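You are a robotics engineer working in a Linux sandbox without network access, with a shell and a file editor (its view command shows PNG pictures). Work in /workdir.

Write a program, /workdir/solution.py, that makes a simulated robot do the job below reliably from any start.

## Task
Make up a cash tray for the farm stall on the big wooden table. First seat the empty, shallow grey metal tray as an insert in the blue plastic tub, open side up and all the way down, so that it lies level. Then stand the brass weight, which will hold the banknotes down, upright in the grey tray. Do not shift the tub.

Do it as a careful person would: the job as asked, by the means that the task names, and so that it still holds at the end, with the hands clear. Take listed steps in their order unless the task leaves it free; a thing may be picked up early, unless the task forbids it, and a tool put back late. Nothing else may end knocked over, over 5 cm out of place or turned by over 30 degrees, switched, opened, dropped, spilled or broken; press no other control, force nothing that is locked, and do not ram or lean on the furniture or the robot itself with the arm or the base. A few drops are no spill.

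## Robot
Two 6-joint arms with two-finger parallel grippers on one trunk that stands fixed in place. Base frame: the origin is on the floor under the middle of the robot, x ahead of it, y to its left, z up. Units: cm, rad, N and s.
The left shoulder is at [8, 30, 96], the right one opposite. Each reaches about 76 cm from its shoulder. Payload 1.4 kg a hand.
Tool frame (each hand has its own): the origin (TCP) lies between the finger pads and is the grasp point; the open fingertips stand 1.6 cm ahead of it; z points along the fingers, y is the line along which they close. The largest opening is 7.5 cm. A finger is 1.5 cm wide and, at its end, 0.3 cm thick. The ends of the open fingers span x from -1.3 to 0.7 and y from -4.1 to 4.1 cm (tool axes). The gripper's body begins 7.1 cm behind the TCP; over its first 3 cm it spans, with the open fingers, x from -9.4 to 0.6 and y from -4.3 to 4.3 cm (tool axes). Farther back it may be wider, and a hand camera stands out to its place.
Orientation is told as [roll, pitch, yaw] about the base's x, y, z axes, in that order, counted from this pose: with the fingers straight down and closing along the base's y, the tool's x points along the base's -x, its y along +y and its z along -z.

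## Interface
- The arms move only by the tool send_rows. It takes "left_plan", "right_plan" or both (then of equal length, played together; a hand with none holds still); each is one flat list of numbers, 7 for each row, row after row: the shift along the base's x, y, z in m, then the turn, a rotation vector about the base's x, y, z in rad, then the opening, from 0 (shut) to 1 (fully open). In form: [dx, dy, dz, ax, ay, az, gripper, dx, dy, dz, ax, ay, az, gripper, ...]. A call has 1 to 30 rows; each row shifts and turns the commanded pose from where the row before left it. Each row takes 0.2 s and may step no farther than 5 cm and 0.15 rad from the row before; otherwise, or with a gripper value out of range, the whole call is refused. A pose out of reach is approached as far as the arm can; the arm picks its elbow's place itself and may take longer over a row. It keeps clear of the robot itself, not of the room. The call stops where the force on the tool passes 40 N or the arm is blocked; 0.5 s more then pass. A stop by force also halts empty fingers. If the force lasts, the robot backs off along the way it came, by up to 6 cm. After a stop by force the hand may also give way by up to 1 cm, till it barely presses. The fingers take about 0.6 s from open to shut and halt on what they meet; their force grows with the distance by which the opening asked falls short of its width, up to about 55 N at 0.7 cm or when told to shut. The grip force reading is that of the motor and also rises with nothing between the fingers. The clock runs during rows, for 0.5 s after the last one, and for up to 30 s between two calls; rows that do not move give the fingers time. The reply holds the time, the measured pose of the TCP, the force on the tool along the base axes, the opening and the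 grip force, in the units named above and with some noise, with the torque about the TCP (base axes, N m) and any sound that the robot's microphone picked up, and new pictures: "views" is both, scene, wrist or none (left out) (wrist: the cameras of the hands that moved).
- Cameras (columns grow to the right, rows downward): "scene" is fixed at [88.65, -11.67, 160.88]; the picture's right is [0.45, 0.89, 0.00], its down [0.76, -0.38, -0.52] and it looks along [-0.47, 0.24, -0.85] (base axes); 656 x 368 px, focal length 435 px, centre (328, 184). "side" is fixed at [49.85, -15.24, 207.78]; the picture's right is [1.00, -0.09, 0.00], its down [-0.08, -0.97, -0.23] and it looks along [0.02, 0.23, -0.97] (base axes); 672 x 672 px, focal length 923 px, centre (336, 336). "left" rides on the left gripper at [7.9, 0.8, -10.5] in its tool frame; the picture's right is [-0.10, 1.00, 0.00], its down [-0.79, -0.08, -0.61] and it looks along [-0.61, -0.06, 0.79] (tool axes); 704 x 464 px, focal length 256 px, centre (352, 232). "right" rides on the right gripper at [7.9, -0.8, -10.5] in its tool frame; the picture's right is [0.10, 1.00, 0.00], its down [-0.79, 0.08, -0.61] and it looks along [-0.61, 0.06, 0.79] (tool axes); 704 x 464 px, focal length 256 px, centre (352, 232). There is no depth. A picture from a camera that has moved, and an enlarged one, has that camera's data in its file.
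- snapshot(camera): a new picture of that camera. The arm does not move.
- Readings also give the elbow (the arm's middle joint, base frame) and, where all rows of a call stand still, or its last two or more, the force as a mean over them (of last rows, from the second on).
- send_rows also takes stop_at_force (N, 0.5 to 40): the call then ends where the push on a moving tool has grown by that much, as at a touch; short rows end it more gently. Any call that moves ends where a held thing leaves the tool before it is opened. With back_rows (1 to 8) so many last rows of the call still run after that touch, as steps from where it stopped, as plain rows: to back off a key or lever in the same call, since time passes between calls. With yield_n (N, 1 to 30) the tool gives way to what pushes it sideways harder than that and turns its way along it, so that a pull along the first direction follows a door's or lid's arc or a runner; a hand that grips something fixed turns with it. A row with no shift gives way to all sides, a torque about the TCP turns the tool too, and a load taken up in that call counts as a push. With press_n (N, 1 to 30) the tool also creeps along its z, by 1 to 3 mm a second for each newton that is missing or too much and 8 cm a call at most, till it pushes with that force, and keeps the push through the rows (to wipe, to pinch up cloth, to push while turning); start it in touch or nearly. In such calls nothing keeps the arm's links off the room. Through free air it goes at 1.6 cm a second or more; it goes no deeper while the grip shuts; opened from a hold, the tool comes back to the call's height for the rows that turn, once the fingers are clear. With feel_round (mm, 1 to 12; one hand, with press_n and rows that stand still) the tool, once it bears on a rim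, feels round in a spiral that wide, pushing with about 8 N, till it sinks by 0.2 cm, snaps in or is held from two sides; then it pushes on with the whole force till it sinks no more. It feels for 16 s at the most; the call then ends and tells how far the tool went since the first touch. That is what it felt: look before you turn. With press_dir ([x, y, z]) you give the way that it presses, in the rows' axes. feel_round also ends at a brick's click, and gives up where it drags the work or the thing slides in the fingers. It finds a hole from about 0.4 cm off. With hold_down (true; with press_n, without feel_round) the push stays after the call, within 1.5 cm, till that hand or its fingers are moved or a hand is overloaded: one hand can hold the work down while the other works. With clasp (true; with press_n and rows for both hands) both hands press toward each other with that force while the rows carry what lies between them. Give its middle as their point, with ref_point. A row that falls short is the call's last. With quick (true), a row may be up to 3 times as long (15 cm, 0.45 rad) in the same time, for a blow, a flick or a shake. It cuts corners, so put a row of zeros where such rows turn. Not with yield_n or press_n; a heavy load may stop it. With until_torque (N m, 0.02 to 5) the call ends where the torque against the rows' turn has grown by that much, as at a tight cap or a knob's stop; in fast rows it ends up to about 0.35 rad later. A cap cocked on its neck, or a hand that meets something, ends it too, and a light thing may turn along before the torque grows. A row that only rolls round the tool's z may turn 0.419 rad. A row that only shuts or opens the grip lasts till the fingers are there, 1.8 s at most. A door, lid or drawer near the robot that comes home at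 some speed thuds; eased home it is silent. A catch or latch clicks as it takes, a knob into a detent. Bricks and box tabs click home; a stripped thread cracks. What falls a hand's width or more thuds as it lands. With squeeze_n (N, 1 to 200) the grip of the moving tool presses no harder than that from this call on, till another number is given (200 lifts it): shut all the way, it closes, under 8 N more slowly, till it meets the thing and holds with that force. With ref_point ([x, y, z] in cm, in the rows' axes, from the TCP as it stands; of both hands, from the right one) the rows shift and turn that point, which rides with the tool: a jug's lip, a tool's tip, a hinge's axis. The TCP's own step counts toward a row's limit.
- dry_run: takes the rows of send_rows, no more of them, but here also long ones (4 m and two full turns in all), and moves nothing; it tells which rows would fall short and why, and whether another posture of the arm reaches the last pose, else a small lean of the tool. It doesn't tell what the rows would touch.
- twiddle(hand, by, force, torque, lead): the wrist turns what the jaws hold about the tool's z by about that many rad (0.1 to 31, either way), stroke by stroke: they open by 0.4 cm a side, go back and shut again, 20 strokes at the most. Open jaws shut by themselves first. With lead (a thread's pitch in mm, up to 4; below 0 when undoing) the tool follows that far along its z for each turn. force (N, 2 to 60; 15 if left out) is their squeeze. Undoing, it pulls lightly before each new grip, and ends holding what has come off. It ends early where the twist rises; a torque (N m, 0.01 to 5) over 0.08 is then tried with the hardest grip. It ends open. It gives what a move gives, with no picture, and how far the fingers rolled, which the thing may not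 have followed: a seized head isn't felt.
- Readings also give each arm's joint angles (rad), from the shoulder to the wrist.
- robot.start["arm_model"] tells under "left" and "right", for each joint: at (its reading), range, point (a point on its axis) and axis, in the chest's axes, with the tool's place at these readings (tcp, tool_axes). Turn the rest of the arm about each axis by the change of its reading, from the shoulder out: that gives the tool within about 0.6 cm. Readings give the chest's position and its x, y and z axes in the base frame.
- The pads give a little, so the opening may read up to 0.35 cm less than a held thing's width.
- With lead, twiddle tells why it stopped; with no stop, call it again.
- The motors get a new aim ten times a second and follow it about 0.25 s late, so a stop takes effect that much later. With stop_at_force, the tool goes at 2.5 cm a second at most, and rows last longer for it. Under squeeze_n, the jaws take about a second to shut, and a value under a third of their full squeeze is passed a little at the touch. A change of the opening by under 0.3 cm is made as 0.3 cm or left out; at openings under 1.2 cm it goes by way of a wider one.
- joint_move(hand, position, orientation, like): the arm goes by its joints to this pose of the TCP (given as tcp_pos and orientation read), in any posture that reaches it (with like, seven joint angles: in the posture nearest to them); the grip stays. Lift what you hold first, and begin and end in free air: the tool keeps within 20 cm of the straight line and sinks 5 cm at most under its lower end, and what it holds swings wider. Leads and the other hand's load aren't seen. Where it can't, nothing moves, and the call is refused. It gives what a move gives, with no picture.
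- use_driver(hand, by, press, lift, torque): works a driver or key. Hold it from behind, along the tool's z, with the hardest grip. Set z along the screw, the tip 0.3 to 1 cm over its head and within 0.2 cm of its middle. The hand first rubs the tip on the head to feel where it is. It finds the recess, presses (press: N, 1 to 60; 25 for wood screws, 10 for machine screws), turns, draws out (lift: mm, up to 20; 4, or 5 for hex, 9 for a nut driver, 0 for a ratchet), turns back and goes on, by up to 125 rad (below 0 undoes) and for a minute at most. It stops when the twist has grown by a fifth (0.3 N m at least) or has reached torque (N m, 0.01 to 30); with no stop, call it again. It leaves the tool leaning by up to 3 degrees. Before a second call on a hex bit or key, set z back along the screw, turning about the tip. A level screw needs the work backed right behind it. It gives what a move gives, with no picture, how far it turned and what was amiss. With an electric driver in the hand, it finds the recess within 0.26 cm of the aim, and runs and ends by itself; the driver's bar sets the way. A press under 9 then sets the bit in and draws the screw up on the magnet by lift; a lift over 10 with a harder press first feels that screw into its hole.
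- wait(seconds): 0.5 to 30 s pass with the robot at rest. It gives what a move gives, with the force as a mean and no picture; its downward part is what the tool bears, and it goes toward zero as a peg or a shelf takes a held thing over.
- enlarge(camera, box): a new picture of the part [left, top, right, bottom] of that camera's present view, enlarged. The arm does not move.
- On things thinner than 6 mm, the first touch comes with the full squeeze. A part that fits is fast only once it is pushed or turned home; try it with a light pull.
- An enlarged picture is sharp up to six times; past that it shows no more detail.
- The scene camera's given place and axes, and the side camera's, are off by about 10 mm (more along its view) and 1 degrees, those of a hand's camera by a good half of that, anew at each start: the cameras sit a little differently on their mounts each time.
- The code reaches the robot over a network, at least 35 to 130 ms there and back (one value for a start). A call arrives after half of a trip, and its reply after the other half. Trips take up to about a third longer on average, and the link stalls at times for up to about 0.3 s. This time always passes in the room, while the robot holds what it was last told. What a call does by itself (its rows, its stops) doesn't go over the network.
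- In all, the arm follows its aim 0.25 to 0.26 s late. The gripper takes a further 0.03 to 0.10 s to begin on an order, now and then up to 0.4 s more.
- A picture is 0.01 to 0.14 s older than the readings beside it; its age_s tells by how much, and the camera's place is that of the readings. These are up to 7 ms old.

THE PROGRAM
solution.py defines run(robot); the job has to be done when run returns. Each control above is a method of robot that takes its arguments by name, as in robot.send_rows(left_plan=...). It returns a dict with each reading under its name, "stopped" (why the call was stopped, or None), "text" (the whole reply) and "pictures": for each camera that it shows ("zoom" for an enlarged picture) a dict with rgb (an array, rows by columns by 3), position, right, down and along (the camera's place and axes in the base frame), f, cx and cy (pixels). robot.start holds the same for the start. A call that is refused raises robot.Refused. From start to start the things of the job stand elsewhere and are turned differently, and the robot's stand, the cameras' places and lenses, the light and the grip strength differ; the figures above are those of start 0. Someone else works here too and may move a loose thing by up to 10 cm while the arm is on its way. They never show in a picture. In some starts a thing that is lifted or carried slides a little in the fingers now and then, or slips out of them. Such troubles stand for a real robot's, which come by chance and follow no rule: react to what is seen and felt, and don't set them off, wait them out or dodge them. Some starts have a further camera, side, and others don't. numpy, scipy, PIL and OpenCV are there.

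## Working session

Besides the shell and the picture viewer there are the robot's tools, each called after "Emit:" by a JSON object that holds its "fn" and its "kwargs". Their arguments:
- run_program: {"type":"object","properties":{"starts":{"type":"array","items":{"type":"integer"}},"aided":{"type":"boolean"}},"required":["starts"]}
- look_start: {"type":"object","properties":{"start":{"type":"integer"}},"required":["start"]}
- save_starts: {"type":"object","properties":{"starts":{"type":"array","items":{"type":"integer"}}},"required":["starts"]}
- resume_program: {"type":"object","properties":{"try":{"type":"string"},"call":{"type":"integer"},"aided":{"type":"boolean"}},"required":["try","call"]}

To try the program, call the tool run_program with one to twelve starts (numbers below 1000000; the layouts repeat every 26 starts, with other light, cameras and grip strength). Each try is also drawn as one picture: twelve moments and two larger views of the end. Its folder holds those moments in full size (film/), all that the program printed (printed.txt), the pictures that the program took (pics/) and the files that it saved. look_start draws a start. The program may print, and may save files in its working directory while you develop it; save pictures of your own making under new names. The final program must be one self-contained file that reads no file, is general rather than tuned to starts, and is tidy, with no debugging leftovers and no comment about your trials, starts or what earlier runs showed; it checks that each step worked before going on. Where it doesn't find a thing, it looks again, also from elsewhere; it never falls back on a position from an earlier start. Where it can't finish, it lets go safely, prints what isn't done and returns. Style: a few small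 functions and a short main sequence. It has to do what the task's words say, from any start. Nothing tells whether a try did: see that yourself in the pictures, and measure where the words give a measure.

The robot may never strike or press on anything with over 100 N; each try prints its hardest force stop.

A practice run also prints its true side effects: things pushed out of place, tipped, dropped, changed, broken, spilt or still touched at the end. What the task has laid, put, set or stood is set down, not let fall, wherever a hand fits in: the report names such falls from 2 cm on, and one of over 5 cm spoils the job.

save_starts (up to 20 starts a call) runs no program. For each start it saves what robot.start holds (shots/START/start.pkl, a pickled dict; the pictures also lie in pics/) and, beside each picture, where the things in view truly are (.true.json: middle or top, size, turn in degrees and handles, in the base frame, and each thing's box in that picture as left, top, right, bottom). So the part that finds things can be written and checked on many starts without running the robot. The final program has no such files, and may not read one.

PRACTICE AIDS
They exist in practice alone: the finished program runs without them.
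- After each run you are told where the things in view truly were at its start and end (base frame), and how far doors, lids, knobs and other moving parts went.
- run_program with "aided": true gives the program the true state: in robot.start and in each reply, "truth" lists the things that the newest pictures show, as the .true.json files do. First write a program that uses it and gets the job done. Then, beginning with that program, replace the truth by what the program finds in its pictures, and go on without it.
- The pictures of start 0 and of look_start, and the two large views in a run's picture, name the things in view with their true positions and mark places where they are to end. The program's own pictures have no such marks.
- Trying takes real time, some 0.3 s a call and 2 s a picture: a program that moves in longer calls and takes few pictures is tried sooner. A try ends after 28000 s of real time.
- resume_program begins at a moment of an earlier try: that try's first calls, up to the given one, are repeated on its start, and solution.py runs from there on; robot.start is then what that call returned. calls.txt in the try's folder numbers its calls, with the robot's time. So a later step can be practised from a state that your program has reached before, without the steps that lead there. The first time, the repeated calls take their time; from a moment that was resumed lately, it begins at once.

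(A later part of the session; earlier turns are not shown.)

```bash
cd /workdir; for s in 32 36; do echo == $s; grep -n "" runs/014_start$s/out.txt | awk '/INJECT/{f=1} f' | grep -v "^[0-9]*:      t\|^[0-9]*:      w\|grasp \[" | cut -c1-190 | sed -n 1,75p; done
```

```text
== 32
48:INJECT tray [62.7 21.  88. ]
49:PRINT the tray was dropped for practice; looking again
50:   grip 7.5 -> 7.5 drift [0.00 0.01 -0.02][-0.0 0.1 -0.0] at z=93.24
51:   move left z=94.8 calls 2 err [0.06 -0.07 -0.03][-0.0 0.1 -0.0] lead [-0.25 0.01 -0.29][0.1 0.6 0.0] m 2.6
52:   move left z=100.8 calls 1 err [-0.71 0.04 -0.68][0.0 1.0 0.0] lead [-0.04 -0.01 0.39][0.1 -0.3 -0.0] m 0.2
53:   move left z=100.0 calls 2 err [-0.03 -0.19 -0.12][-0.3 0.1 -0.1] lead [-0.42 0.06 0.35][0.3 0.4 0.3] m 9.7
54:FIND call 68 tub [60.59 8.53 80.00] yaw 92.2 tilt 0.0 | err [-0.91 -0.17 0.00] yaw 0.2 T tilt None
55:FIND call 68 tray [61.64 24.81 80.00] yaw 98.6 tilt 0.0 | err [0.04 0.01 -2.90] yaw 6.6 T tilt 24
56:FIND call 68 weight [46.46 -15.97 80.00] yaw -0.1 tilt 0.0 | err [-0.84 0.03 -0.05] yaw -11.1 T tilt 0
57:EXAMINE call 70 tray [60.93 24.10 83.08] yaw 91.9 tilt 23.3 | err [-0.64 -0.30 0.10] yaw -0.1 T tilt 24 axis [0.03 0.39 0.92] cpu 1.3
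58:PLAN tray call 70 left tcp [7.3 0.0 2.2] r=54.8 yaw,lean,tilt=[0 27 -23] m=5.4 -> rest [-0.7 -0.0 0.4] tip 0 cpu 0.1
59:   move left z=91.0 calls 1 err [-0.16 0.34 0.63][0.8 -0.8 0.6] lead [-0.12 -0.03 -0.27][-0.3 0.9 -0.2] m 3.1
60:   move left z=88.2 calls 2 err [-0.01 -0.01 -0.34][-0.2 0.2 0.1] lead [-0.23 -0.13 -0.07][0.2 0.7 -0.5] m 3.9
61: LOOK 5 call 76 t=86.6 cpu 2.4 left tub:0.80/0.87/0.77 tray:0.69/0.71/0.68 hand+[0.53 0.11 0.08][-1.3 0.2 1.1] w=3.22
64:   move left z=84.5 calls 3 err [0.22 0.02 0.26][0.4 -0.7 0.1] lead [-0.02 0.08 1.09][0.7 -0.6 -0.1] m 6.1
65: LOOK 6 call 82 t=92.7 cpu 2.4 left tub:0.80/0.87/0.29 tray:0.67/0.70/0.61 hand+[-0.01 -0.03 -0.11][-0.3 -0.0 0.1] w=3.22
68:   move left z=82.2 calls 2 err [-0.08 0.02 -0.09][0.2 0.2 0.1] lead [-0.15 0.02 -0.43][0.1 0.8 -0.1] m 6.4
69: LOOK 7 call 87 t=97.7 cpu 2.4 left tub:0.80/0.87/0.34 tray:0.69/0.69/0.65 hand+[0.04 -0.08 0.09][-0.2 -0.0 -0.1] w=3.22
72:   move left z=82.2 calls 0 err [-0.02 -0.05 0.03][0.1 0.2 -0.1] lead [-0.16 0.06 -0.43][0.1 0.8 -0.1] m 6.4
73:   grip 0 -> 0.25 drift [0.08 0.07 0.03][0.0 -0.1 0.1] at z=82.24
74:   move left z=83.2 calls 6 err [0.04 -0.10 0.07][-0.1 -0.2 -0.1] lead [0.34 -0.06 1.96][-0.5 -1.9 -0.2] m 6.2
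75:   move left z=85.7 calls 3 err [0.28 0.05 0.33][0.0 -0.6 0.0] lead [0.23 -0.11 1.87][-0.2 -2.0 -0.3] m 5.6
76: LOOK 8 call 100 t=109.9 cpu 2.3 left tub:0.79/0.87/0.44 tray:0.69/0.71/0.53 hand+[-0.04 0.00 -0.15][0.4 -0.2 -0.3] w=0.25
80:   move left z=87.1 calls 3 err [0.05 -0.00 0.38][-0.4 -0.4 -0.0] lead [0.36 0.05 1.86][-0.7 -1.9 -0.2] m 5.0
81: LOOK 9 call 106 t=115.3 cpu 2.5 left tub:0.78/0.87/0.54 tray:0.68/0.69/0.58 hand+[0.06 -0.21 0.04][-0.0 0.0 -0.2] w=0.25
85:PLAN tray call 106 left tcp [7.5 -0.0 2.3] r=54.9 yaw,lean,tilt=[-1 29 -25] m=5.2 -> rest [-0.7 -0.0 0.4] tip 0 cpu 0.1 r=56.3 yaw,lean,tilt=[17 30 -1] m=5.2
86:   move left z=90.3 calls 3 err [-0.10 -0.05 -0.18][0.1 0.6 -0.2] lead [0.34 -0.37 0.80][-0.4 -1.5 0.4] m 2.8
87: LOOK 10 call 112 t=122.6 cpu 3.1 left tub:0.75/0.90/0.75 tray:0.66/0.56/0.72 weight:0.65/0.00/0.00 hand+[-0.16 0.94 -0.12][0.8 -0.9 -1.1] w=0.25
91:   move left z=90.3 calls 2 err [-0.03 -0.04 0.02][0.2 0.1 0.0] lead [0.15 -0.29 0.71][-0.8 -0.9 0.1] m 2.0
92: LOOK 11 call 117 t=127.7 cpu 2.8 left tub:0.75/0.90/0.82 tray:0.63/0.59/0.73 weight:0.63/0.00/0.00 hand+[-0.02 0.03 -0.00][0.2 -0.2 0.0] w=0.25
96:   move left z=88.4 calls 3 err [-0.08 -0.02 -0.58][-0.1 0.5 -0.3] lead [0.36 -0.16 2.21][-1.0 -2.4 0.2] m 2.8
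97: LOOK 12 call 123 t=133.5 cpu 3.3 left tub:0.72/0.90/0.75 tray:0.53/0.56/0.61 weight:0.65/0.00/0.00 hand+[-0.14 -0.26 -0.08][0.2 0.7 -0.2] w=0.25
101:   move left z=85.8 calls 2 err [-0.00 -0.08 0.00][-0.2 -0.3 0.0] lead [0.56 0.17 2.03][-0.9 -2.4 0.3] m 3.8
102: LOOK 13 call 128 t=139.0 cpu 3.1 left tub:0.74/0.92/0.75 tray:0.63/0.78/0.65 weight:0.64/0.00/0.00 hand+[-0.08 -0.09 -0.11][-0.0 -1.1 0.1] w=0.25
106:   move left z=84.1 calls 3 err [0.19 0.02 0.08][-0.0 -0.0 -0.4] lead [0.11 0.02 0.47][-0.7 -0.8 0.5] m 3.6
107: LOOK 14 call 134 t=145.6 cpu 3.4 left tub:0.77/0.92/0.76 tray:0.65/0.79/0.77 weight:0.64/0.00/0.00 hand+[0.01 0.03 0.10][0.1 -0.1 0.0] w=0.25
111:   move left z=82.9 calls 3 err [0.17 -0.03 -0.08][-0.4 -0.4 0.2] lead [-0.52 0.15 0.79][0.4 0.7 -0.2] m 4.0
112:   grip 0.9 -> 0.9 drift [0.08 -0.07 -0.05][0.0 0.0 0.0] at z=82.65
113:   move left z=84.2 calls 2 err [-0.10 0.00 -0.57][0.1 0.4 -0.1] lead [0.17 0.11 1.60][-0.2 -1.0 0.2] m 3.7
114:   move left z=90.2 calls 1 err [0.20 -0.19 0.54][-0.4 -0.7 0.1] lead [-0.03 0.30 0.96][0.2 -0.3 0.2] m 1.7
115: LOOK 15 call 145 t=158.7 cpu 3.0 left tub:0.77/0.92/0.86 tray:0.61/0.80/0.72 weight:0.65/0.00/0.00 hand+[-0.02 0.21 0.05][-0.2 -0.3 0.2] w=0.9
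118:PRINT the tray is in the tub
119:PLAN weight call 145 left tcp [0.0 0.0 2.4] r=61.2 yaw,lean,tilt=[0 45 -0] m=5.5 -> rest [0.0 0.0 0.3] tip 0 cpu 0.2
120:   move left z=91.0 calls 1 err [0.02 0.03 0.52][-0.1 -0.3 -0.0] lead [-0.12 0.24 0.39][0.4 0.2 0.1] m 1.6
121:   move left z=91.0 calls 1 err [0.20 0.15 -0.91][0.9 0.8 0.6] lead [-0.17 0.12 1.30][-0.5 -0.8 -0.5] m 3.5
122:   move left z=89.9 calls 1 err [0.01 0.05 -0.02][-0.0 0.0 -0.2] lead [-0.17 0.07 1.32][-0.5 -0.8 -0.3] m 4.0
123: LOOK 16 call 151 t=167.3 cpu 0.7 left weight:0.61/0.00/0.75 hand+[0.36 0.63 -0.60][1.2 -0.1 -0.1] w=7.5
125:   move left z=86.9 calls 3 err [-0.19 0.20 -0.74][0.5 0.7 0.1] lead [-0.27 0.02 0.02][0.6 0.2 -0.1] m 4.6
126: LOOK 17 call 157 t=171.5 cpu 0.6 left weight:0.61/0.00/0.70 hand+[0.05 0.04 0.05][0.1 0.1 -0.1] w=7.5
128:   move left z=82.4 calls 3 err [-0.05 0.00 -0.04][0.1 0.2 -0.1] lead [-0.29 0.20 -0.33][0.9 -0.0 -0.1] m 5.5
129: LOOK 18 call 163 t=175.6 cpu 0.7 left weight:0.00/0.00/0.70 hand+[0.02 0.03 -0.08][0.1 0.1 0.0] w=7.5
131:   move left z=82.4 calls 1 err [0.12 -0.07 -0.02][-0.1 -0.4 0.0] lead [-0.42 0.28 -0.27][0.9 0.3 -0.1] m 5.5
132:   grip 0 -> 4.19 drift [-0.01 -0.01 0.00][0.0 0.0 0.0] at z=82.38
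133:   move left z=83.4 calls 6 err [-0.27 0.37 -0.72][1.0 0.9 -0.0] lead [0.70 -1.36 4.64][-4.3 -4.2 -0.0] m 5.1
134:   move left z=85.9 calls 3 err [0.03 -0.12 0.28][-0.3 -0.1 -0.1] lead [1.02 -1.46 6.01][-6.2 -5.8 0.1] m 4.5
135: LOOK 19 call 177 t=187.4 cpu 0.7 left weight:0.61/0.00/0.67 hand+[0.04 0.13 -0.21][-0.0 0.0 0.0] w=4.19
138:   move left z=90.3 calls 3 err [0.01 -0.10 0.18][-0.0 -0.0 0.2] lead [0.53 -0.99 5.70][-5.4 -5.3 0.2] m 3.2
139: LOOK 20 call 183 t=191.9 cpu 0.8 left weight:0.66/0.00/0.67 hand+[0.08 0.01 -0.10][-0.1 -0.1 0.0] w=4.19
142:PLAN weight call 183 left tcp [0.1 -0.1 2.3] r=61.7 yaw,lean,tilt=[1 45 0] m=3.2 -> rest [0.0 0.0 0.3] tip 0 cpu 0.1 r=59.4 yaw,lean,tilt=[18 45 0] m=6.9
143:   move left z=90.6 calls 3 err [-0.07 0.16 0.14][-0.1 -0.2 0.0] lead [1.52 -0.19 5.18][-2.6 -6.6 1.3] m 4.6
144:   move left z=89.1 calls 3 err [0.07 0.03 0.04][-0.1 -0.1 0.2] lead [1.46 -0.46 5.89][-3.2 -7.9 -0.4] m 8.5
145:   grip 7.5 -> 7.5 drift [1.18 -0.50 3.15][-2.1 -5.7 -0.4] at z=92.26
146:   move left z=94.8 calls 1 err [0.40 -0.18 0.95][-0.7 -1.5 -0.0] lead [-0.40 0.18 -0.95][0.7 1.5 0.0] m 7.9
147:INJECT weight [61.   7.8 87. ]
148:PRINT the weight was dropped for practice; looking again
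149:   grip 7.5 -> 7.5 drift [0.01 0.00 0.01][-0.0 -0.0 -0.1] at z=95.72
150:   move left z=97.2 calls 1 err [0.06 0.00 0.02][-0.0 -0.2 -0.1] lead [-0.47 0.18 -0.98][0.7 1.7 0.2] m 7.4
151:   move left z=103.2 calls 1 err [-0.06 -0.17 0.49][-0.4 -0.2 -0.1] lead [-0.41 0.35 -1.47][1.2 1.9 0.3] m 4.7
152:   move left z=100.0 calls 2 err [-0.13 -0.15 0.97][-0.4 -0.4 -0.0] lead [-0.71 0.33 -2.17][0.4 2.7 0.7] m 9.0
153:FIND call 198 tub [60.66 8.32 80.00] yaw 92.3 tilt 0.0 | err [-1.04 -0.38 0.00] yaw 0.3 T tilt None
154:FIND call 198 tray [61.18 7.79 80.40] yaw 91.7 tilt 0.0 | err [-0.82 -0.41 0.00] yaw -0.3 T tilt 0
155:FIND call 198 weight [60.35 7.80 80.75] yaw 0.0 tilt 0.0 | err [-1.45 -0.90 -0.10] yaw -55.0 T tilt 0
156:EXAMINE call 200 weight [60.98 8.52 80.75] yaw -3.9 tilt 0.0 | err [-0.82 -0.18 -0.10] yaw -58.9 T tilt 0 axis [0.00 0.00 1.00] cpu 1.0
157:PLAN weight call 200 left tcp [0.0 0.0 2.4] r=59.0 yaw,lean,tilt=[17 40 0] m=5.4 -> rest [0.0 0.0 0.3] tip 0 cpu 0.1
158:   move left z=91.0 calls 1 err [0.38 0.79 1.60][0.5 -1.7 -0.6] lead [-0.42 -0.00 -2.80][1.8 2.5 1.4] m 3.2
== 36
52:INJECT tray [60.1 16.4 88. ]
53:PRINT the tray was dropped for practice; looking again
54:   grip 7.5 -> 7.5 drift [0.02 0.00 -0.02][0.0 0.0 0.0] at z=93.66
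55:   move left z=95.2 calls 1 err [0.00 0.01 0.06][-0.1 -0.0 -0.1] lead [-0.00 -0.03 -0.36][0.3 0.8 0.1] m 2.2
56:   move left z=101.2 calls 1 err [2.01 -0.83 -1.42][-3.2 -4.6 -0.6] lead [-2.01 0.80 1.06][0.4 3.3 0.3] m 0.3
57:   move left z=100.0 calls 2 err [-0.26 -0.21 -0.04][-0.4 0.7 0.4] lead [-0.14 0.06 -0.28][-0.1 -0.2 1.0] m 10.1
58:FIND call 75 tub [58.42 5.43 80.00] yaw 22.0 tilt 0.0 | err [0.42 -0.07 0.00] yaw -0.0 T tilt None
59:FIND call 75 tray [59.14 18.18 80.00] yaw 22.6 tilt 0.0 | err [0.44 -0.42 -2.70] yaw 0.6 T tilt 31
60:FIND call 75 weight [53.49 -8.43 80.00] yaw 0.1 tilt 0.0 | err [0.49 -0.03 -0.05] yaw 8.1 T tilt 0
61:EXAMINE call 77 tray [59.25 17.91 83.00] yaw 22.4 tilt 31.1 | err [0.35 -0.21 0.16] yaw 0.4 T tilt 31 axis [-0.20 0.48 0.86] cpu 1.3
62:PLAN tray call 77 left tcp [-7.3 0.0 2.2] r=48.1 yaw,lean,tilt=[-51 56 -0] m=17.6 -> rest [0.7 0.0 0.4] tip 0 cpu 0.1
63:   move left z=91.0 calls 1 err [-0.14 0.32 -0.17][0.5 -0.5 1.3] lead [0.11 -0.17 -0.11][-0.7 0.5 -0.3] m 16.3
64:   move left z=90.9 calls 1 err [0.08 0.06 -0.10][0.1 -0.3 -0.1] lead [0.03 -0.23 -0.01][-0.8 0.8 -0.2] m 15.7
65: LOOK 5 call 82 t=94.2 cpu 3.0 left tub:0.80/0.87/0.69 tray:0.82/0.72/0.62 weight:0.78/0.00/0.25 hand+[0.85 0.18 -0.43][-3.1 1.1 2.2] w=3.22
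68:   move left z=87.2 calls 2 err [-0.08 0.01 -0.07][-0.1 -0.1 -0.4] lead [-0.03 -0.03 -0.50][0.2 0.7 0.4] m 17.2
69: LOOK 6 call 87 t=99.7 cpu 2.7 left tub:0.80/0.87/0.68 tray:0.81/0.72/0.55 weight:0.78/0.00/0.12 hand+[-0.04 -0.01 0.15][0.1 -0.2 -0.2] w=3.22
72:   move left z=84.9 calls 1 err [0.14 0.07 0.06][0.3 -0.4 -0.1] lead [-0.23 -0.03 -0.52][-0.1 1.1 0.5] m 17.7
73: LOOK 7 call 91 t=103.8 cpu 2.9 left tub:0.80/0.87/0.58 tray:0.82/0.72/0.50 weight:0.78/0.00/0.00 hand+[0.06 -0.05 -0.01][0.4 -0.2 0.1] w=3.22
76:   move left z=84.9 calls 1 err [0.09 0.09 -0.02][0.6 -0.3 0.1] lead [-0.39 -0.08 -0.52][-0.7 1.4 0.3] m 17.8
77:   grip 0 -> 0.24 drift [0.03 0.00 0.03][-0.4 -0.3 0.1] at z=84.94
78:   move left z=85.9 calls 6 err [0.11 0.13 0.05][-0.0 -0.1 0.3] lead [0.81 -0.24 1.85][-1.0 -3.6 -0.7] m 17.3
79:   move left z=88.4 calls 2 err [0.08 0.09 0.13][0.1 -0.0 0.1] lead [0.79 -0.38 1.94][-1.2 -3.2 -0.8] m 16.3
80: LOOK 8 call 104 t=115.7 cpu 3.0 left tub:0.84/0.88/0.70 tray:0.84/0.75/0.50 weight:0.76/0.00/0.26 hand+[-0.01 -0.11 -0.20][-0.3 0.3 -0.2] w=0.24
84:   move left z=90.0 calls 1 err [-0.08 -0.05 -0.12][-0.0 0.1 -0.1] lead [0.80 -0.26 2.08][-1.2 -3.3 -0.7] m 15.6
85: LOOK 9 call 108 t=120.0 cpu 2.9 left tub:0.84/0.89/0.74 tray:0.83/0.74/0.51 weight:0.76/0.00/0.24 hand+[0.10 -0.09 -0.02][-0.2 0.1 0.0] w=0.24
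89:PLAN tray call 108 left tcp [-7.3 -0.0 2.3] r=48.2 yaw,lean,tilt=[-52 57 -0] m=16.0 -> rest [0.7 0.0 0.4] tip 0 cpu 0.1 r=53.8 yaw,lean,tilt=[-38 25 -0] m=5.7
90:   move left z=90.3 calls 3 err [-0.05 -0.01 -0.06][0.3 0.4 0.1] lead [0.40 -0.14 0.39][-0.4 -1.0 0.4] m 3.0
91: LOOK 10 call 114 t=127.1 cpu 3.1 left tub:0.79/0.92/0.70 tray:0.59/0.62/0.66 weight:0.68/0.00/0.46 hand+[0.08 1.40 0.27][1.1 1.2 -2.4] w=0.24
95:   move left z=90.3 calls 1 err [-0.05 -0.03 0.14][0.3 0.1 -0.5] lead [0.40 -0.15 0.31][-0.7 -1.2 0.9] m 3.2
96: LOOK 11 call 118 t=131.4 cpu 2.8 left tub:0.79/0.92/0.75 tray:0.59/0.66/0.67 weight:0.68/0.00/0.44 hand+[0.07 0.11 -0.17][0.6 0.1 -0.1] w=0.24
100:   move left z=88.4 calls 2 err [0.10 -0.03 -0.13][0.0 -0.3 0.2] lead [0.57 -0.33 1.89][-1.7 -2.4 0.2] m 4.2
101: LOOK 12 call 123 t=136.4 cpu 3.3 left tub:0.80/0.92/0.78 tray:0.58/0.71/0.62 weight:0.67/0.00/0.40 hand+[0.03 -0.03 -0.18][0.3 0.3 0.1] w=0.24
105:   move left z=85.8 calls 1 err [-0.12 0.02 0.07][0.4 0.0 0.1] lead [0.65 -0.34 1.88][-2.0 -2.4 -0.0] m 5.2
106: LOOK 13 call 127 t=141.2 cpu 3.1 left tub:0.77/0.90/0.73 tray:0.51/0.78/0.46 weight:0.68/0.00/0.00 hand+[0.04 0.00 0.09][0.1 -0.7 -0.0] w=0.24
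110:   move left z=84.0 calls 3 err [-0.01 -0.03 -0.01][-0.2 0.0 -0.1] lead [0.67 -0.06 0.46][-0.6 -1.2 0.5] m 5.1
111: LOOK 14 call 133 t=147.4 cpu 3.0 left tub:0.76/0.91/0.71 tray:0.50/0.82/0.54 weight:0.69/0.09/0.00 hand+[-0.01 -0.16 0.12][0.2 -0.5 0.1] w=0.24
115:   move left z=82.9 calls 2 err [0.05 0.00 0.07][0.1 -0.3 0.2] lead [0.47 -0.13 0.09][-0.9 -0.8 0.1] m 5.8
116:   grip 0.9 -> 0.9 drift [0.01 -0.01 0.01][0.0 0.0 0.0] at z=82.69
117:   move left z=84.2 calls 2 err [-0.05 0.09 -0.39][0.3 0.5 0.0] lead [0.30 -0.09 1.17][-0.8 -1.0 0.4] m 5.3
118:   move left z=90.2 calls 1 err [0.46 -0.03 0.72][-0.5 -0.9 0.1] lead [-0.16 -0.06 0.45][-0.3 -0.2 0.3] m 3.2
119: LOOK 15 call 143 t=159.1 cpu 3.1 left tub:0.82/0.92/0.86 tray:0.82/0.81/0.74 weight:0.65/0.00/0.48 hand+[-0.02 0.10 -0.40][0.6 0.2 0.1] w=0.9
122:PRINT the tray is in the tub
123:PLAN weight call 143 right tcp [0.0 0.0 2.4] r=52.2 yaw,lean,tilt=[36 50 0] m=12.8 -> rest [-1.5 0.0 0.3] tip 0 cpu 0.2
124:   move left z=91.0 calls 1 err [-0.09 0.07 -0.01][-0.0 -0.0 -0.0] lead [0.01 -0.08 0.65][-0.4 -0.3 0.3] m 3.0
125:   move left z=100.0 calls 2 err [-0.16 -0.15 -0.13][-0.1 0.4 0.2] lead [-0.27 0.16 0.10][0.1 -0.4 1.2] m 9.5
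126:   move right z=91.0 calls 1 err [-0.58 -0.49 0.16][0.1 1.1 -0.4] lead [0.27 0.29 -0.31][0.1 -0.5 0.5] m 10.7
127:   move right z=89.9 calls 2 err [0.17 0.22 0.12][0.1 -0.5 0.4] lead [-0.20 0.06 -0.70][-0.4 0.4 0.0] m 10.9
128: LOOK 16 call 152 t=175.6 cpu 2.9 right tub:0.83/0.90/0.79 tray:0.75/0.60/0.70 weight:0.51/0.69/0.73 hand+[-0.19 -0.23 0.19][-2.3 -0.5 -0.2] w=7.5
131:   move right z=86.9 calls 2 err [-0.07 0.01 -0.17][0.2 0.0 0.2] lead [-0.09 -0.11 -0.60][-0.1 0.7 -0.2] m 11.9
132: LOOK 17 call 157 t=181.1 cpu 2.9 right tub:0.83/0.90/0.78 tray:0.74/0.62/0.00 weight:0.54/0.73/0.76 hand+[-0.20 -0.05 -0.01][-0.2 -0.1 0.4] w=7.5
135:   move right z=82.4 calls 1 err [-0.02 0.09 0.14][0.1 -0.1 0.3] lead [-0.06 -0.16 -0.72][-0.1 0.7 -0.5] m 12.5
136: LOOK 18 call 161 t=185.9 cpu 2.7 right tub:0.81/0.90/0.66 tray:0.75/0.62/0.00 weight:0.18/0.72/0.73 hand+[-0.08 -0.07 -0.08][-0.5 -0.1 -0.3] w=7.5
139:   move right z=82.4 calls 0 err [-0.09 0.00 0.06][-0.4 -0.2 -0.1] lead [-0.06 -0.12 -0.70][-0.0 0.5 -0.5] m 12.5
140:   grip 0 -> 4.18 drift [0.05 0.00 -0.09][0.2 0.0 -0.3] at z=82.37
141:   move right z=83.4 calls 6 err [-0.52 -0.31 -0.66][-0.8 1.6 -0.3] lead [2.37 1.01 4.12][3.3 -7.3 0.9] m 12.0
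142:   move right z=85.9 calls 3 err [-0.06 0.09 0.26][0.1 -0.1 0.1] lead [1.71 0.83 3.51][2.9 -5.9 0.8] m 11.5
143: LOOK 19 call 174 t=198.4 cpu 2.2 right tub:0.81/0.90/0.65 tray:0.75/0.59/0.00 weight:0.51/0.62/0.68 hand+[-0.02 -0.10 -0.06][-0.1 0.5 -0.0] w=4.18
147:   move right z=90.4 calls 2 err [0.07 0.02 0.01][-0.0 0.1 0.0] lead [1.71 0.87 4.17][3.0 -6.9 0.7] m 10.1
148: LOOK 20 call 179 t=203.3 cpu 2.5 right tub:0.83/0.89/0.72 tray:0.74/0.57/0.31 weight:0.35/0.54/0.69 hand+[-0.01 0.02 0.01][0.0 0.3 0.0] w=4.18
152:PLAN weight call 179 right tcp [0.0 0.0 2.4] r=52.4 yaw,lean,tilt=[36 50 0] m=10.5 -> rest [-1.5 0.0 0.3] tip 0 cpu 0.1 r=62.7 yaw,lean,tilt=[-12 50 -0] m=5.5
153:   move right z=90.5 calls 3 err [0.19 0.06 0.14][-0.1 -0.3 -0.0] lead [1.71 1.11 3.35][3.2 -5.9 0.4] m 9.1
154:   grip 7.5 -> 7.48 drift [1.16 0.54 1.27][1.6 -3.4 0.1] at z=91.87
155:   move right z=94.4 calls 1 err [0.61 0.34 0.97][0.7 -1.8 0.1] lead [-0.61 -0.34 -0.97][-0.7 1.8 -0.1] m 8.4
156:INJECT weight [55.4 -4.2 88. ]
157:PRINT the weight was dropped for practice; looking again
158:   grip 7.5 -> 7.48 drift [0.00 0.00 0.00][0.1 -0.1 -0.0] at z=95.34
159:   move right z=96.8 calls 1 err [0.06 0.05 -0.02][0.1 -0.1 0.1] lead [-0.67 -0.39 -0.95][-0.9 2.0 -0.2] m 7.8
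160:   move right z=102.8 calls 1 err [0.04 0.01 0.29][0.2 -0.2 0.1] lead [-0.71 -0.40 -1.24][-1.1 2.2 -0.3] m 5.1
161:   move right z=100.0 calls 2 err [-0.47 0.31 0.88][0.1 0.2 -0.1] lead [-0.49 -0.80 -2.08][2.2 2.1 -0.8] m 9.0
162:FIND call 191 tub [58.22 7.84 80.00] yaw 12.4 tilt 0.0 | err [0.42 -0.06 0.00] yaw 0.4 T tilt None
163:FIND call 191 tray [59.10 7.92 80.40] yaw 12.0 tilt 0.0 | err [0.50 0.02 0.00] yaw 1.0 T tilt 0
164:FIND call 191 weight [59.62 -3.10 80.00] yaw -0.0 tilt 0.0 | err [-0.28 0.80 0.75] yaw -35.0 T tilt 90
165:EXAMINE call 193 weight [58.73 -1.45 82.15] yaw -54.5 tilt 90.0 | err [0.55 0.05 -0.05] yaw -89.5 T tilt 90 axis [0.58 -0.81 0.00] cpu 1.0
166:PLAN standup left r=65.9 yaw,lean,tilt=[-22 42 20] m=3.5
167:   move left z=91.0 calls 1 err [0.27 0.51 0.14][-0.2 -0.5 1.4] lead [-0.19 -0.20 -0.04][-0.2 0.3 -0.2] m 2.0
```

```bash
cd /workdir; for f in runs/01[0-3]*/out.txt runs/00[89]*/out.txt; do if grep -q "slipped" $f; then echo == $f; grep -A5 -B2 "slipped" $f | grep -v "^      " | cut -c1-150; fi; done 2>/dev/null | head -150
```

```text
== runs/010_start0/out.txt
   move left z=83.4 calls 6 err [-0.24 0.15 -0.67][0.6 0.8 -0.1] lead [1.87 -1.22 4.79][-4.1 -6.2 -0.0] m 5.9
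   STOPPED stopped in row 4 (left hand): the held thing left the tool; the commanded pose is now the measured one
PRINT the weight slipped out of the fingers; looking again
   grip 1.0 -> 1.0 drift [0.00 0.04 -0.01][0.0 0.1 -0.0] at z=89.10
   move left z=90.6 calls 2 err [-0.07 0.02 -0.50][0.3 0.3 0.0] lead [0.13 -0.12 1.18][-0.7 -1.0 -0.0] m 4.8
   move left z=96.6 calls 1 err [0.22 -0.12 1.72][-1.1 -1.5 -0.1] lead [-0.09 0.00 -0.54][0.3 0.6 0.1] m 2.4
   move left z=100.0 calls 2 err [-0.11 0.06 -0.18][-0.2 0.5 0.2] lead [-0.25 -0.20 -0.06][-0.2 -0.3 0.0] m 9.3
FIND call 272 tub [61.93 13.57 80.00] yaw 53.6 tilt 0.0 | err [0.53 -0.33 0.00] yaw -0.4 T tilt None
--
   move left z=83.5 calls 6 err [-0.33 0.32 -0.61][0.9 1.0 -0.2] lead [1.61 -1.16 4.42][-3.9 -5.8 0.3] m 6.2
   STOPPED stopped in row 1 (left hand): the held thing left the tool; the commanded pose is now the measured one
PRINT the weight slipped out of the fingers; looking again
   grip 1.0 -> 1.0 drift [-0.05 0.03 -0.05][0.2 0.2 -0.0] at z=89.80
   move left z=91.3 calls 2 err [0.06 0.07 -0.39][0.1 0.3 0.2] lead [0.04 -0.01 0.97][-0.5 -0.7 -0.2] m 4.9
   move left z=97.3 calls 1 err [0.06 0.00 0.46][-0.4 -0.5 0.0] lead [-0.02 -0.01 0.51][-0.2 -0.2 -0.3] m 2.6
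   move left z=100.0 calls 2 err [-0.19 -0.14 -0.05][-0.1 0.2 -0.1] lead [-0.04 -0.17 0.20][-0.5 -0.7 0.0] m 8.8
FIND call 310 tub [61.93 13.57 80.00] yaw 53.6 tilt 0.0 | err [0.53 -0.33 0.00] yaw -0.4 T tilt None
== runs/011_start26/out.txt
PLAN weight call 143 right tcp [0.0 0.0 2.4] r=63.5 yaw,lean,tilt=[6 50 0] m=2.9 -> rest [-18.3 -4.4 -0.4] tip 0 cpu 0.6 r=55.1 yaw,lean,tilt=[-5 50 -
   STOPPED stopped in row 5 (right hand): the held thing left the tool; the commanded pose is now the measured one
PRINT the weight slipped out of the fingers; looking again
   grip 1.0 -> 0.99 drift [0.02 -0.04 0.01][0.0 0.0 0.0] at z=96.50
   move right z=98.0 calls 2 err [0.02 -0.09 -0.40][-0.2 0.4 -0.1] lead [0.02 0.16 1.18][0.5 -1.0 0.1] m 6.3
   move right z=104.0 calls 1 err [0.11 0.03 0.63][0.3 -0.5 0.1] lead [-0.09 0.13 0.55][0.3 -0.5 -0.0] m 3.4
   move right z=100.0 calls 2 err [-0.30 0.24 -0.07][0.3 0.5 -0.2] lead [-0.09 -0.13 -0.18][-0.1 -0.1 0.3] m 9.1
FIND call 152 tub [61.40 13.83 80.00] yaw 53.6 tilt 0.0 | err [0.00 -0.07 0.00] yaw -0.4 T tilt None
--
   STOPPED stopped in row 5 (left hand): the held thing left the tool; the commanded pose is now the measured one
PRINT the weight slipped out of the fingers; looking again
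   grip 1.0 -> 0.99 drift [-0.01 0.02 -0.03][0.0 0.0 0.0] at z=93.87
   move left z=95.4 calls 2 err [-0.04 0.13 -0.25][0.2 0.5 -0.0] lead [0.08 -0.16 -0.87][0.5 0.7 0.0] m 0.5
   move left z=101.4 calls 1 err [0.08 -0.13 -1.97][-1.9 -2.6 0.1] lead [-0.00 -0.03 1.10][-0.6 -1.0 -0.0] m 0.3
   move left z=100.0 calls 2 err [-0.22 -0.15 0.18][-0.1 0.2 -0.0] lead [0.09 0.09 -0.37][0.0 0.4 0.4] m 8.7
FIND call 194 tub [61.40 13.83 80.00] yaw 53.6 tilt 0.0 | err [0.00 -0.07 0.00] yaw -0.4 T tilt None
== runs/011_start27/out.txt
   move left z=83.2 calls 6 err [0.21 0.00 0.27][0.0 -0.6 -0.0] lead [0.59 -0.06 1.48][0.1 -2.2 0.1] m 5.6
   STOPPED stopped in row 1 (left hand): the held thing left the tool; the commanded pose is now the measured one
PRINT the tray slipped out of the fingers; looking again
   grip 1.0 -> 1.0 drift [0.00 0.02 0.00][0.1 -0.0 0.1] at z=85.65
   move left z=87.1 calls 2 err [0.18 0.03 0.22][0.1 -0.0 0.1] lead [-0.05 0.02 0.65][-0.2 -0.5 -0.1] m 4.2
   move left z=93.1 calls 1 err [0.00 0.04 0.13][-0.0 -0.4 0.1] lead [-0.05 -0.02 0.52][-0.1 -0.1 -0.2] m 2.2
   move left z=100.0 calls 2 err [-0.07 -0.08 0.06][-0.2 0.2 0.0] lead [-0.36 -0.06 -0.24][-0.4 0.3 0.4] m 9.2
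FIND call 57 tub [56.75 7.73 80.00] yaw 50.4 tilt 0.0 | err [0.05 -0.07 0.00] yaw -0.6 T tilt None
--
   move left z=83.5 calls 6 err [-0.02 0.19 -0.46][0.4 0.4 0.2] lead [1.50 -2.08 4.72][-5.8 -5.1 -0.5] m 4.5
   STOPPED stopped in row 1 (left hand): the held thing left the tool; the commanded pose is now the measured one
PRINT the weight slipped out of the fingers; looking again
   grip 1.0 -> 1.0 drift [-0.01 0.01 0.01][0.0 0.0 0.0] at z=89.64
   move left z=91.1 calls 2 err [0.07 -0.04 -0.14][0.0 0.0 0.1] lead [-0.02 -0.08 0.77][-0.3 -0.4 -0.0] m 3.3
   move left z=97.1 calls 1 err [0.02 -0.05 1.58][-1.1 -1.1 -0.1] lead [-0.04 -0.03 -0.81][0.8 0.7 0.0] m 1.1
   move left z=100.0 calls 2 err [-0.44 -0.24 -0.42][-0.9 0.7 0.3] lead [0.11 0.18 0.31][0.6 -0.2 0.2] m 8.8
FIND call 177 tub [56.77 7.71 80.00] yaw 50.4 tilt 0.0 | err [0.07 -0.09 0.00] yaw -0.6 T tilt None
== runs/011_start30/out.txt
   move left z=83.0 calls 5 err [0.07 0.03 -0.13][-0.0 -0.0 -0.1] lead [1.09 0.29 2.23][0.3 -3.8 0.5] m 2.1
   STOPPED stopped in row 3 (left hand): the held thing left the tool; the commanded pose is now the measured one
PRINT the tray slipped out of the fingers; looking again
   grip 1.0 -> 1.0 drift [0.03 -0.03 -0.08][0.0 0.1 -0.0] at z=85.79
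   move left z=87.4 calls 2 err [-0.08 -0.06 -0.46][-0.1 0.4 -0.1] lead [0.11 0.09 1.09][0.2 -0.9 0.2] m 1.4
   move left z=93.4 calls 1 err [-0.49 -0.25 0.22][0.0 -0.4 0.1] lead [-0.12 0.13 0.87][0.2 -0.4 0.1] m 0.2
   move left z=100.0 calls 2 err [-0.23 -0.16 0.06][-0.3 0.2 0.1] lead [-0.17 -0.12 -0.00][0.0 -0.1 -0.2] m 9.0
FIND call 71 tub [64.40 12.53 80.00] yaw 108.4 tilt 0.0 | err [-0.50 0.03 0.00] yaw 0.4 T tilt None
--
   move left z=83.7 calls 6 err [-0.17 0.11 -0.62][0.4 0.7 -0.2] lead [1.82 -1.31 4.27][-4.0 -6.0 0.1] m 4.9
   STOPPED stopped in row 1 (left hand): the held thing left the tool; the commanded pose is now the measured one
PRINT the weight slipped out of the fingers; looking again
   grip 1.0 -> 1.0 drift [0.02 0.10 -0.01][0.1 0.0 0.1] at z=88.94
   move left z=90.4 calls 2 err [-0.02 0.05 -0.36][0.3 0.4 0.0] lead [0.03 -0.20 0.81][-0.7 -0.8 -0.1] m 3.8
   move left z=96.4 calls 1 err [0.05 -0.07 1.24][-0.9 -1.2 -0.1] lead [-0.02 -0.13 -0.43][0.1 0.4 0.1] m 1.6
   move left z=100.0 calls 2 err [-0.01 0.04 0.04][0.1 0.0 0.4] lead [-0.24 -0.14 -0.41][-0.6 0.2 -0.4] m 9.1
FIND call 351 tub [59.79 15.46 80.00] yaw 110.9 tilt 0.0 | err [-0.31 0.16 0.00] yaw -0.1 T tilt None
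== runs/011_start36/out.txt
   STOPPED stopped in row 5 (left hand): the held thing left the tool; the commanded pose is now the measured one
PRINT the weight slipped out of the fingers; looking again
   grip 1.0 -> 1.0 drift [-0.11 -0.02 -0.16][0.1 0.2 -0.0] at z=94.74
   move left z=96.4 calls 2 err [0.04 0.08 0.05][0.0 -0.0 0.0] lead [0.09 -0.08 -0.53][0.3 0.5 -0.1] m 2.4
   move left z=102.4 calls 1 err [0.17 -0.09 0.44][-1.4 -1.5 0.0] lead [-0.08 0.01 -0.97][0.3 1.3 -0.3] m 0.3
   move left z=100.0 calls 2 err [-0.27 -0.14 -0.57][-0.8 0.8 0.5] lead [0.05 0.00 0.49][0.5 -0.5 0.3] m 8.9
FIND call 174 tub [58.54 6.92 80.00] yaw 23.6 tilt 0.0 | err [0.54 -0.18 0.00] yaw 0.6 T tilt None
== runs/011_start37/out.txt
   move right z=82.1 calls 0 err [-0.06 -0.01 0.03][0.4 -0.1 0.1] lead [-0.13 -0.33 -1.23][-0.7 0.7 -0.6] m 4.4
   grip 0 -> 0.26 drift [0.11 -0.03 0.02][0.1 -0.1 -0.2] at z=82.11
PRINT the tray slipped out of the fingers; looking again
   grip 1.0 -> 0.99 drift [0.25 0.06 0.19][0.5 -0.5 -0.2] at z=84.32
   move right z=85.6 calls 2 err [0.01 0.09 0.00][0.3 -0.2 -0.0] lead [-0.02 0.33 1.21][0.7 -0.6 0.4] m 3.8
   move right z=91.6 calls 1 err [0.12 0.18 0.75][0.6 -0.3 0.2] lead [-0.14 0.15 0.46][0.1 -0.3 0.2] m 2.0
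   move right z=100.0 calls 2 err [-0.12 0.13 0.07][0.1 0.4 0.2] lead [-0.05 0.13 -0.24][0.3 -0.1 0.1] m 9.1
FIND call 197 tub [58.72 -12.46 80.00] yaw 91.4 tilt 0.0 | err [-0.08 0.24 0.00] yaw -0.6 T tilt None
--
   move right z=83.1 calls 6 err [0.04 0.05 -0.03][-0.2 0.0 0.3] lead [2.28 -0.41 3.97][-1.0 -6.8 0.1] m 9.6
   STOPPED stopped in row 1 (right hand): the held thing left the tool; the commanded pose is now the measured one
PRINT the weight slipped out of the fingers; looking again
   grip 1.0 -> 0.99 drift [-0.02 0.02 -0.01][0.0 0.0 0.0] at z=88.44
   move right z=90.0 calls 2 err [-0.04 -0.04 -0.17][-0.0 0.1 -0.2] lead [0.21 -0.01 1.07][-0.2 -1.0 0.2] m 8.5
   move right z=96.0 calls 1 err [0.27 -0.01 0.11][-0.0 -0.3 -0.1] lead [-0.06 0.00 0.96][-0.1 -0.7 0.2] m 5.9
   move right z=100.0 calls 2 err [-0.14 0.19 0.06][0.2 0.3 0.2] lead [-0.29 0.20 -0.09][0.5 0.3 -0.1] m 9.1
FIND call 302 tub [58.57 -12.34 80.00] yaw 91.2 tilt 0.0 | err [-0.23 0.36 0.00] yaw -0.8 T tilt None
== runs/013_start55/out.txt
   STOPPED stopped in row 1 (left hand): the held thing left the tool; the commanded pose is now the measured one
PRINT the tray slipped out of the fingers; looking again
   grip 1.0 -> 1.01 drift [-0.05 -0.03 -0.17][0.1 0.3 0.0] at z=90.42
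   move left z=92.1 calls 2 err [-0.02 -0.03 -0.02][-0.1 0.2 -0.0] lead [0.12 0.09 0.98][0.1 -1.3 -0.0] m 8.9
   move left z=98.1 calls 1 err [0.07 -0.08 -0.15][0.1 -0.4 -0.1] lead [0.05 0.17 1.13][0.0 -0.9 0.1] m 6.1
   move left z=100.0 calls 2 err [-0.27 -0.16 0.01][-0.4 0.4 0.2] lead [-0.06 0.02 -0.06][0.1 -0.1 0.3] m 9.8
FIND call 119 tub [57.83 2.88 80.00] yaw 124.6 tilt 0.0 | err [-0.97 -1.02 0.00] yaw -0.4 T tilt None
== runs/013_start64/out.txt
PLAN tray call 43 left tcp [-0.1 5.3 2.0] r=50.8 yaw,lean,tilt=[-41 30 0] m=4.0 -> rest [5.7 -18.2 0.0] tip 0 cpu 1.9 r=54.6 yaw,lean,tilt=[12 30 0] m
   STOPPED stopped in row 10 (left hand): the held thing left the tool; the commanded pose is now the measured one
PRINT the tray slipped out of the fingers; looking again
   grip 1.0 -> 1.01 drift [0.01 0.02 -0.01][0.0 0.0 0.0] at z=91.70
   move left z=93.2 calls 2 err [0.12 -0.10 0.66][-0.2 -0.5 -0.0] lead [-0.03 0.05 -0.22][0.1 0.4 0.1] m 3.3
   move left z=99.2 calls 1 err [-0.07 0.08 0.13][-0.1 -0.3 0.0] lead [0.04 -0.03 -0.35][0.2 0.6 0.1] m 0.8
   move left z=100.0 calls 2 err [-0.11 -0.13 -0.19][-0.4 0.4 0.1] lead [-0.07 -0.09 0.25][-0.1 -0.3 -0.2] m 9.3
FIND call 51 tub [55.39 -13.17 80.00] yaw 169.9 tilt 0.0 | err [-2.41 -1.27 0.00] yaw 1.9 T tilt None
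== runs/008_start4/out.txt
PLAN tray call 57 left tcp [7.3 0.2 2.1] r=54.1 yaw,lean,tilt=[37 40 -0] m=4.9 -> rest [-0.7 -0.0 0.4] tip 0 cpu 0.0 r=56.8 yaw,lean,tilt=[29 40 -1] m
   STOPPED stopped in row 4 (left hand): the held thing left the tool; the commanded pose is now the measured one
PRINT the tray slipped out of the fingers; looking again
   grip 0.9 -> 1.01 drift [0.00 0.02 0.00][0.0 0.0 0.0] at z=91.42
   move left z=92.9 calls 2 err [-0.04 0.01 -0.15][-0.1 0.2 -0.1] lead [0.11 -0.02 0.54][0.2 -0.6 0.2] m 4.1
   move left z=98.9 calls 1 err [-0.07 -0.09 1.03][0.0 -1.0 -0.2] lead [0.18 0.07 -0.49][0.2 0.4 0.4] m 1.4
   move left z=101.0 calls 2 err [-0.06 0.00 -0.02][0.0 0.1 0.2] lead [-0.25 -0.12 -0.09][0.4 0.3 -0.2] m 2.2
FIND call 66 tub [63.87 12.54 80.00] yaw 107.8 tilt 0.0 | err [-1.03 0.04 0.00] yaw -0.2 T tilt None
--
   move left z=83.0 calls 6 err [-0.02 0.02 0.03][-0.0 -0.1 -0.1] lead [1.41 0.01 1.99][0.3 -3.8 0.1] m 10.1
   STOPPED stopped in row 3 (left hand): the held thing left the tool; the commanded pose is now the measured one
PRINT the tray slipped out of the fingers; looking again
   grip 0.9 -> 1.01 drift [-0.09 0.07 -0.09][-0.0 0.2 0.1] at z=86.05
   move left z=87.6 calls 2 err [0.07 -0.05 0.16][0.0 -0.2 0.0] lead [0.18 -0.08 0.86][0.0 -1.1 -0.2] m 9.0
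   move left z=93.6 calls 1 err [0.09 0.04 -0.21][0.0 -0.2 0.1] lead [0.09 -0.12 1.07][-0.0 -0.9 -0.3] m 6.7
   move left z=101.0 calls 2 err [-0.11 -0.15 0.16][-0.1 0.3 -0.1] lead [-0.23 0.14 -0.18][0.1 0.3 -0.0] m 2.0
FIND call 124 tub [63.87 12.54 80.00] yaw 107.8 tilt 0.0 | err [-1.03 0.04 0.00] yaw -0.2 T tilt None
== runs/008_start6/out.txt
   STOPPED stopped in row 4 (left hand): the held thing left the tool; the commanded pose is now the measured one
PRINT the tray slipped out of the fingers; looking again
   grip 0.9 -> 1.01 drift [0.00 -0.01 0.01][0.0 0.0 0.0] at z=89.06
   move left z=90.6 calls 2 err [-0.03 0.03 -0.15][-0.1 0.2 0.0] lead [0.15 -0.05 0.85][0.2 -1.0 -0.1] m 7.7
   move left z=96.6 calls 1 err [0.15 -0.13 0.14][-0.0 -0.4 -0.1] lead [-0.00 0.08 0.71][0.3 -0.6 0.1] m 5.1
   move left z=101.0 calls 2 err [-0.19 -0.05 0.13][-0.1 0.2 0.0] lead [-0.05 0.00 -0.25][0.4 0.3 -0.1] m 2.2
FIND call 62 tub [61.03 9.53 80.00] yaw 91.6 tilt 0.0 | err [-0.47 0.03 0.00] yaw 0.6 T tilt None
== runs/008_start7/out.txt
   STOPPED stopped in row 5 (left hand): the held thing left the tool; the commanded pose is now the measured one
PRINT the tray slipped out of the fingers; looking again
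   grip 0.9 -> 0.99 drift [0.00 -0.03 0.00][0.0 0.0 0.0] at z=90.19
   move left z=91.7 calls 2 err [0.09 0.00 0.06][-0.0 0.0 -0.1] lead [0.32 0.09 0.78][0.1 -1.0 0.1] m 18.8
   move left z=97.7 calls 1 err [0.29 0.01 0.00][0.0 -0.1 -0.0] lead [0.03 0.08 0.78][0.1 -1.0 0.1] m 15.5
   move left z=101.0 calls 2 err [-0.19 -0.04 0.18][-0.1 -0.0 0.2] lead [0.01 -0.10 -0.14][0.1 0.4 0.0] m 1.8
FIND call 61 tub [58.28 -0.20 80.00] yaw 118.8 tilt 0.0 | err [-0.52 -0.40 0.00] yaw -0.2 T tilt None
--
   STOPPED stopped in row 5 (left hand): the held thing left the tool; the commanded pose is now the measured one
```

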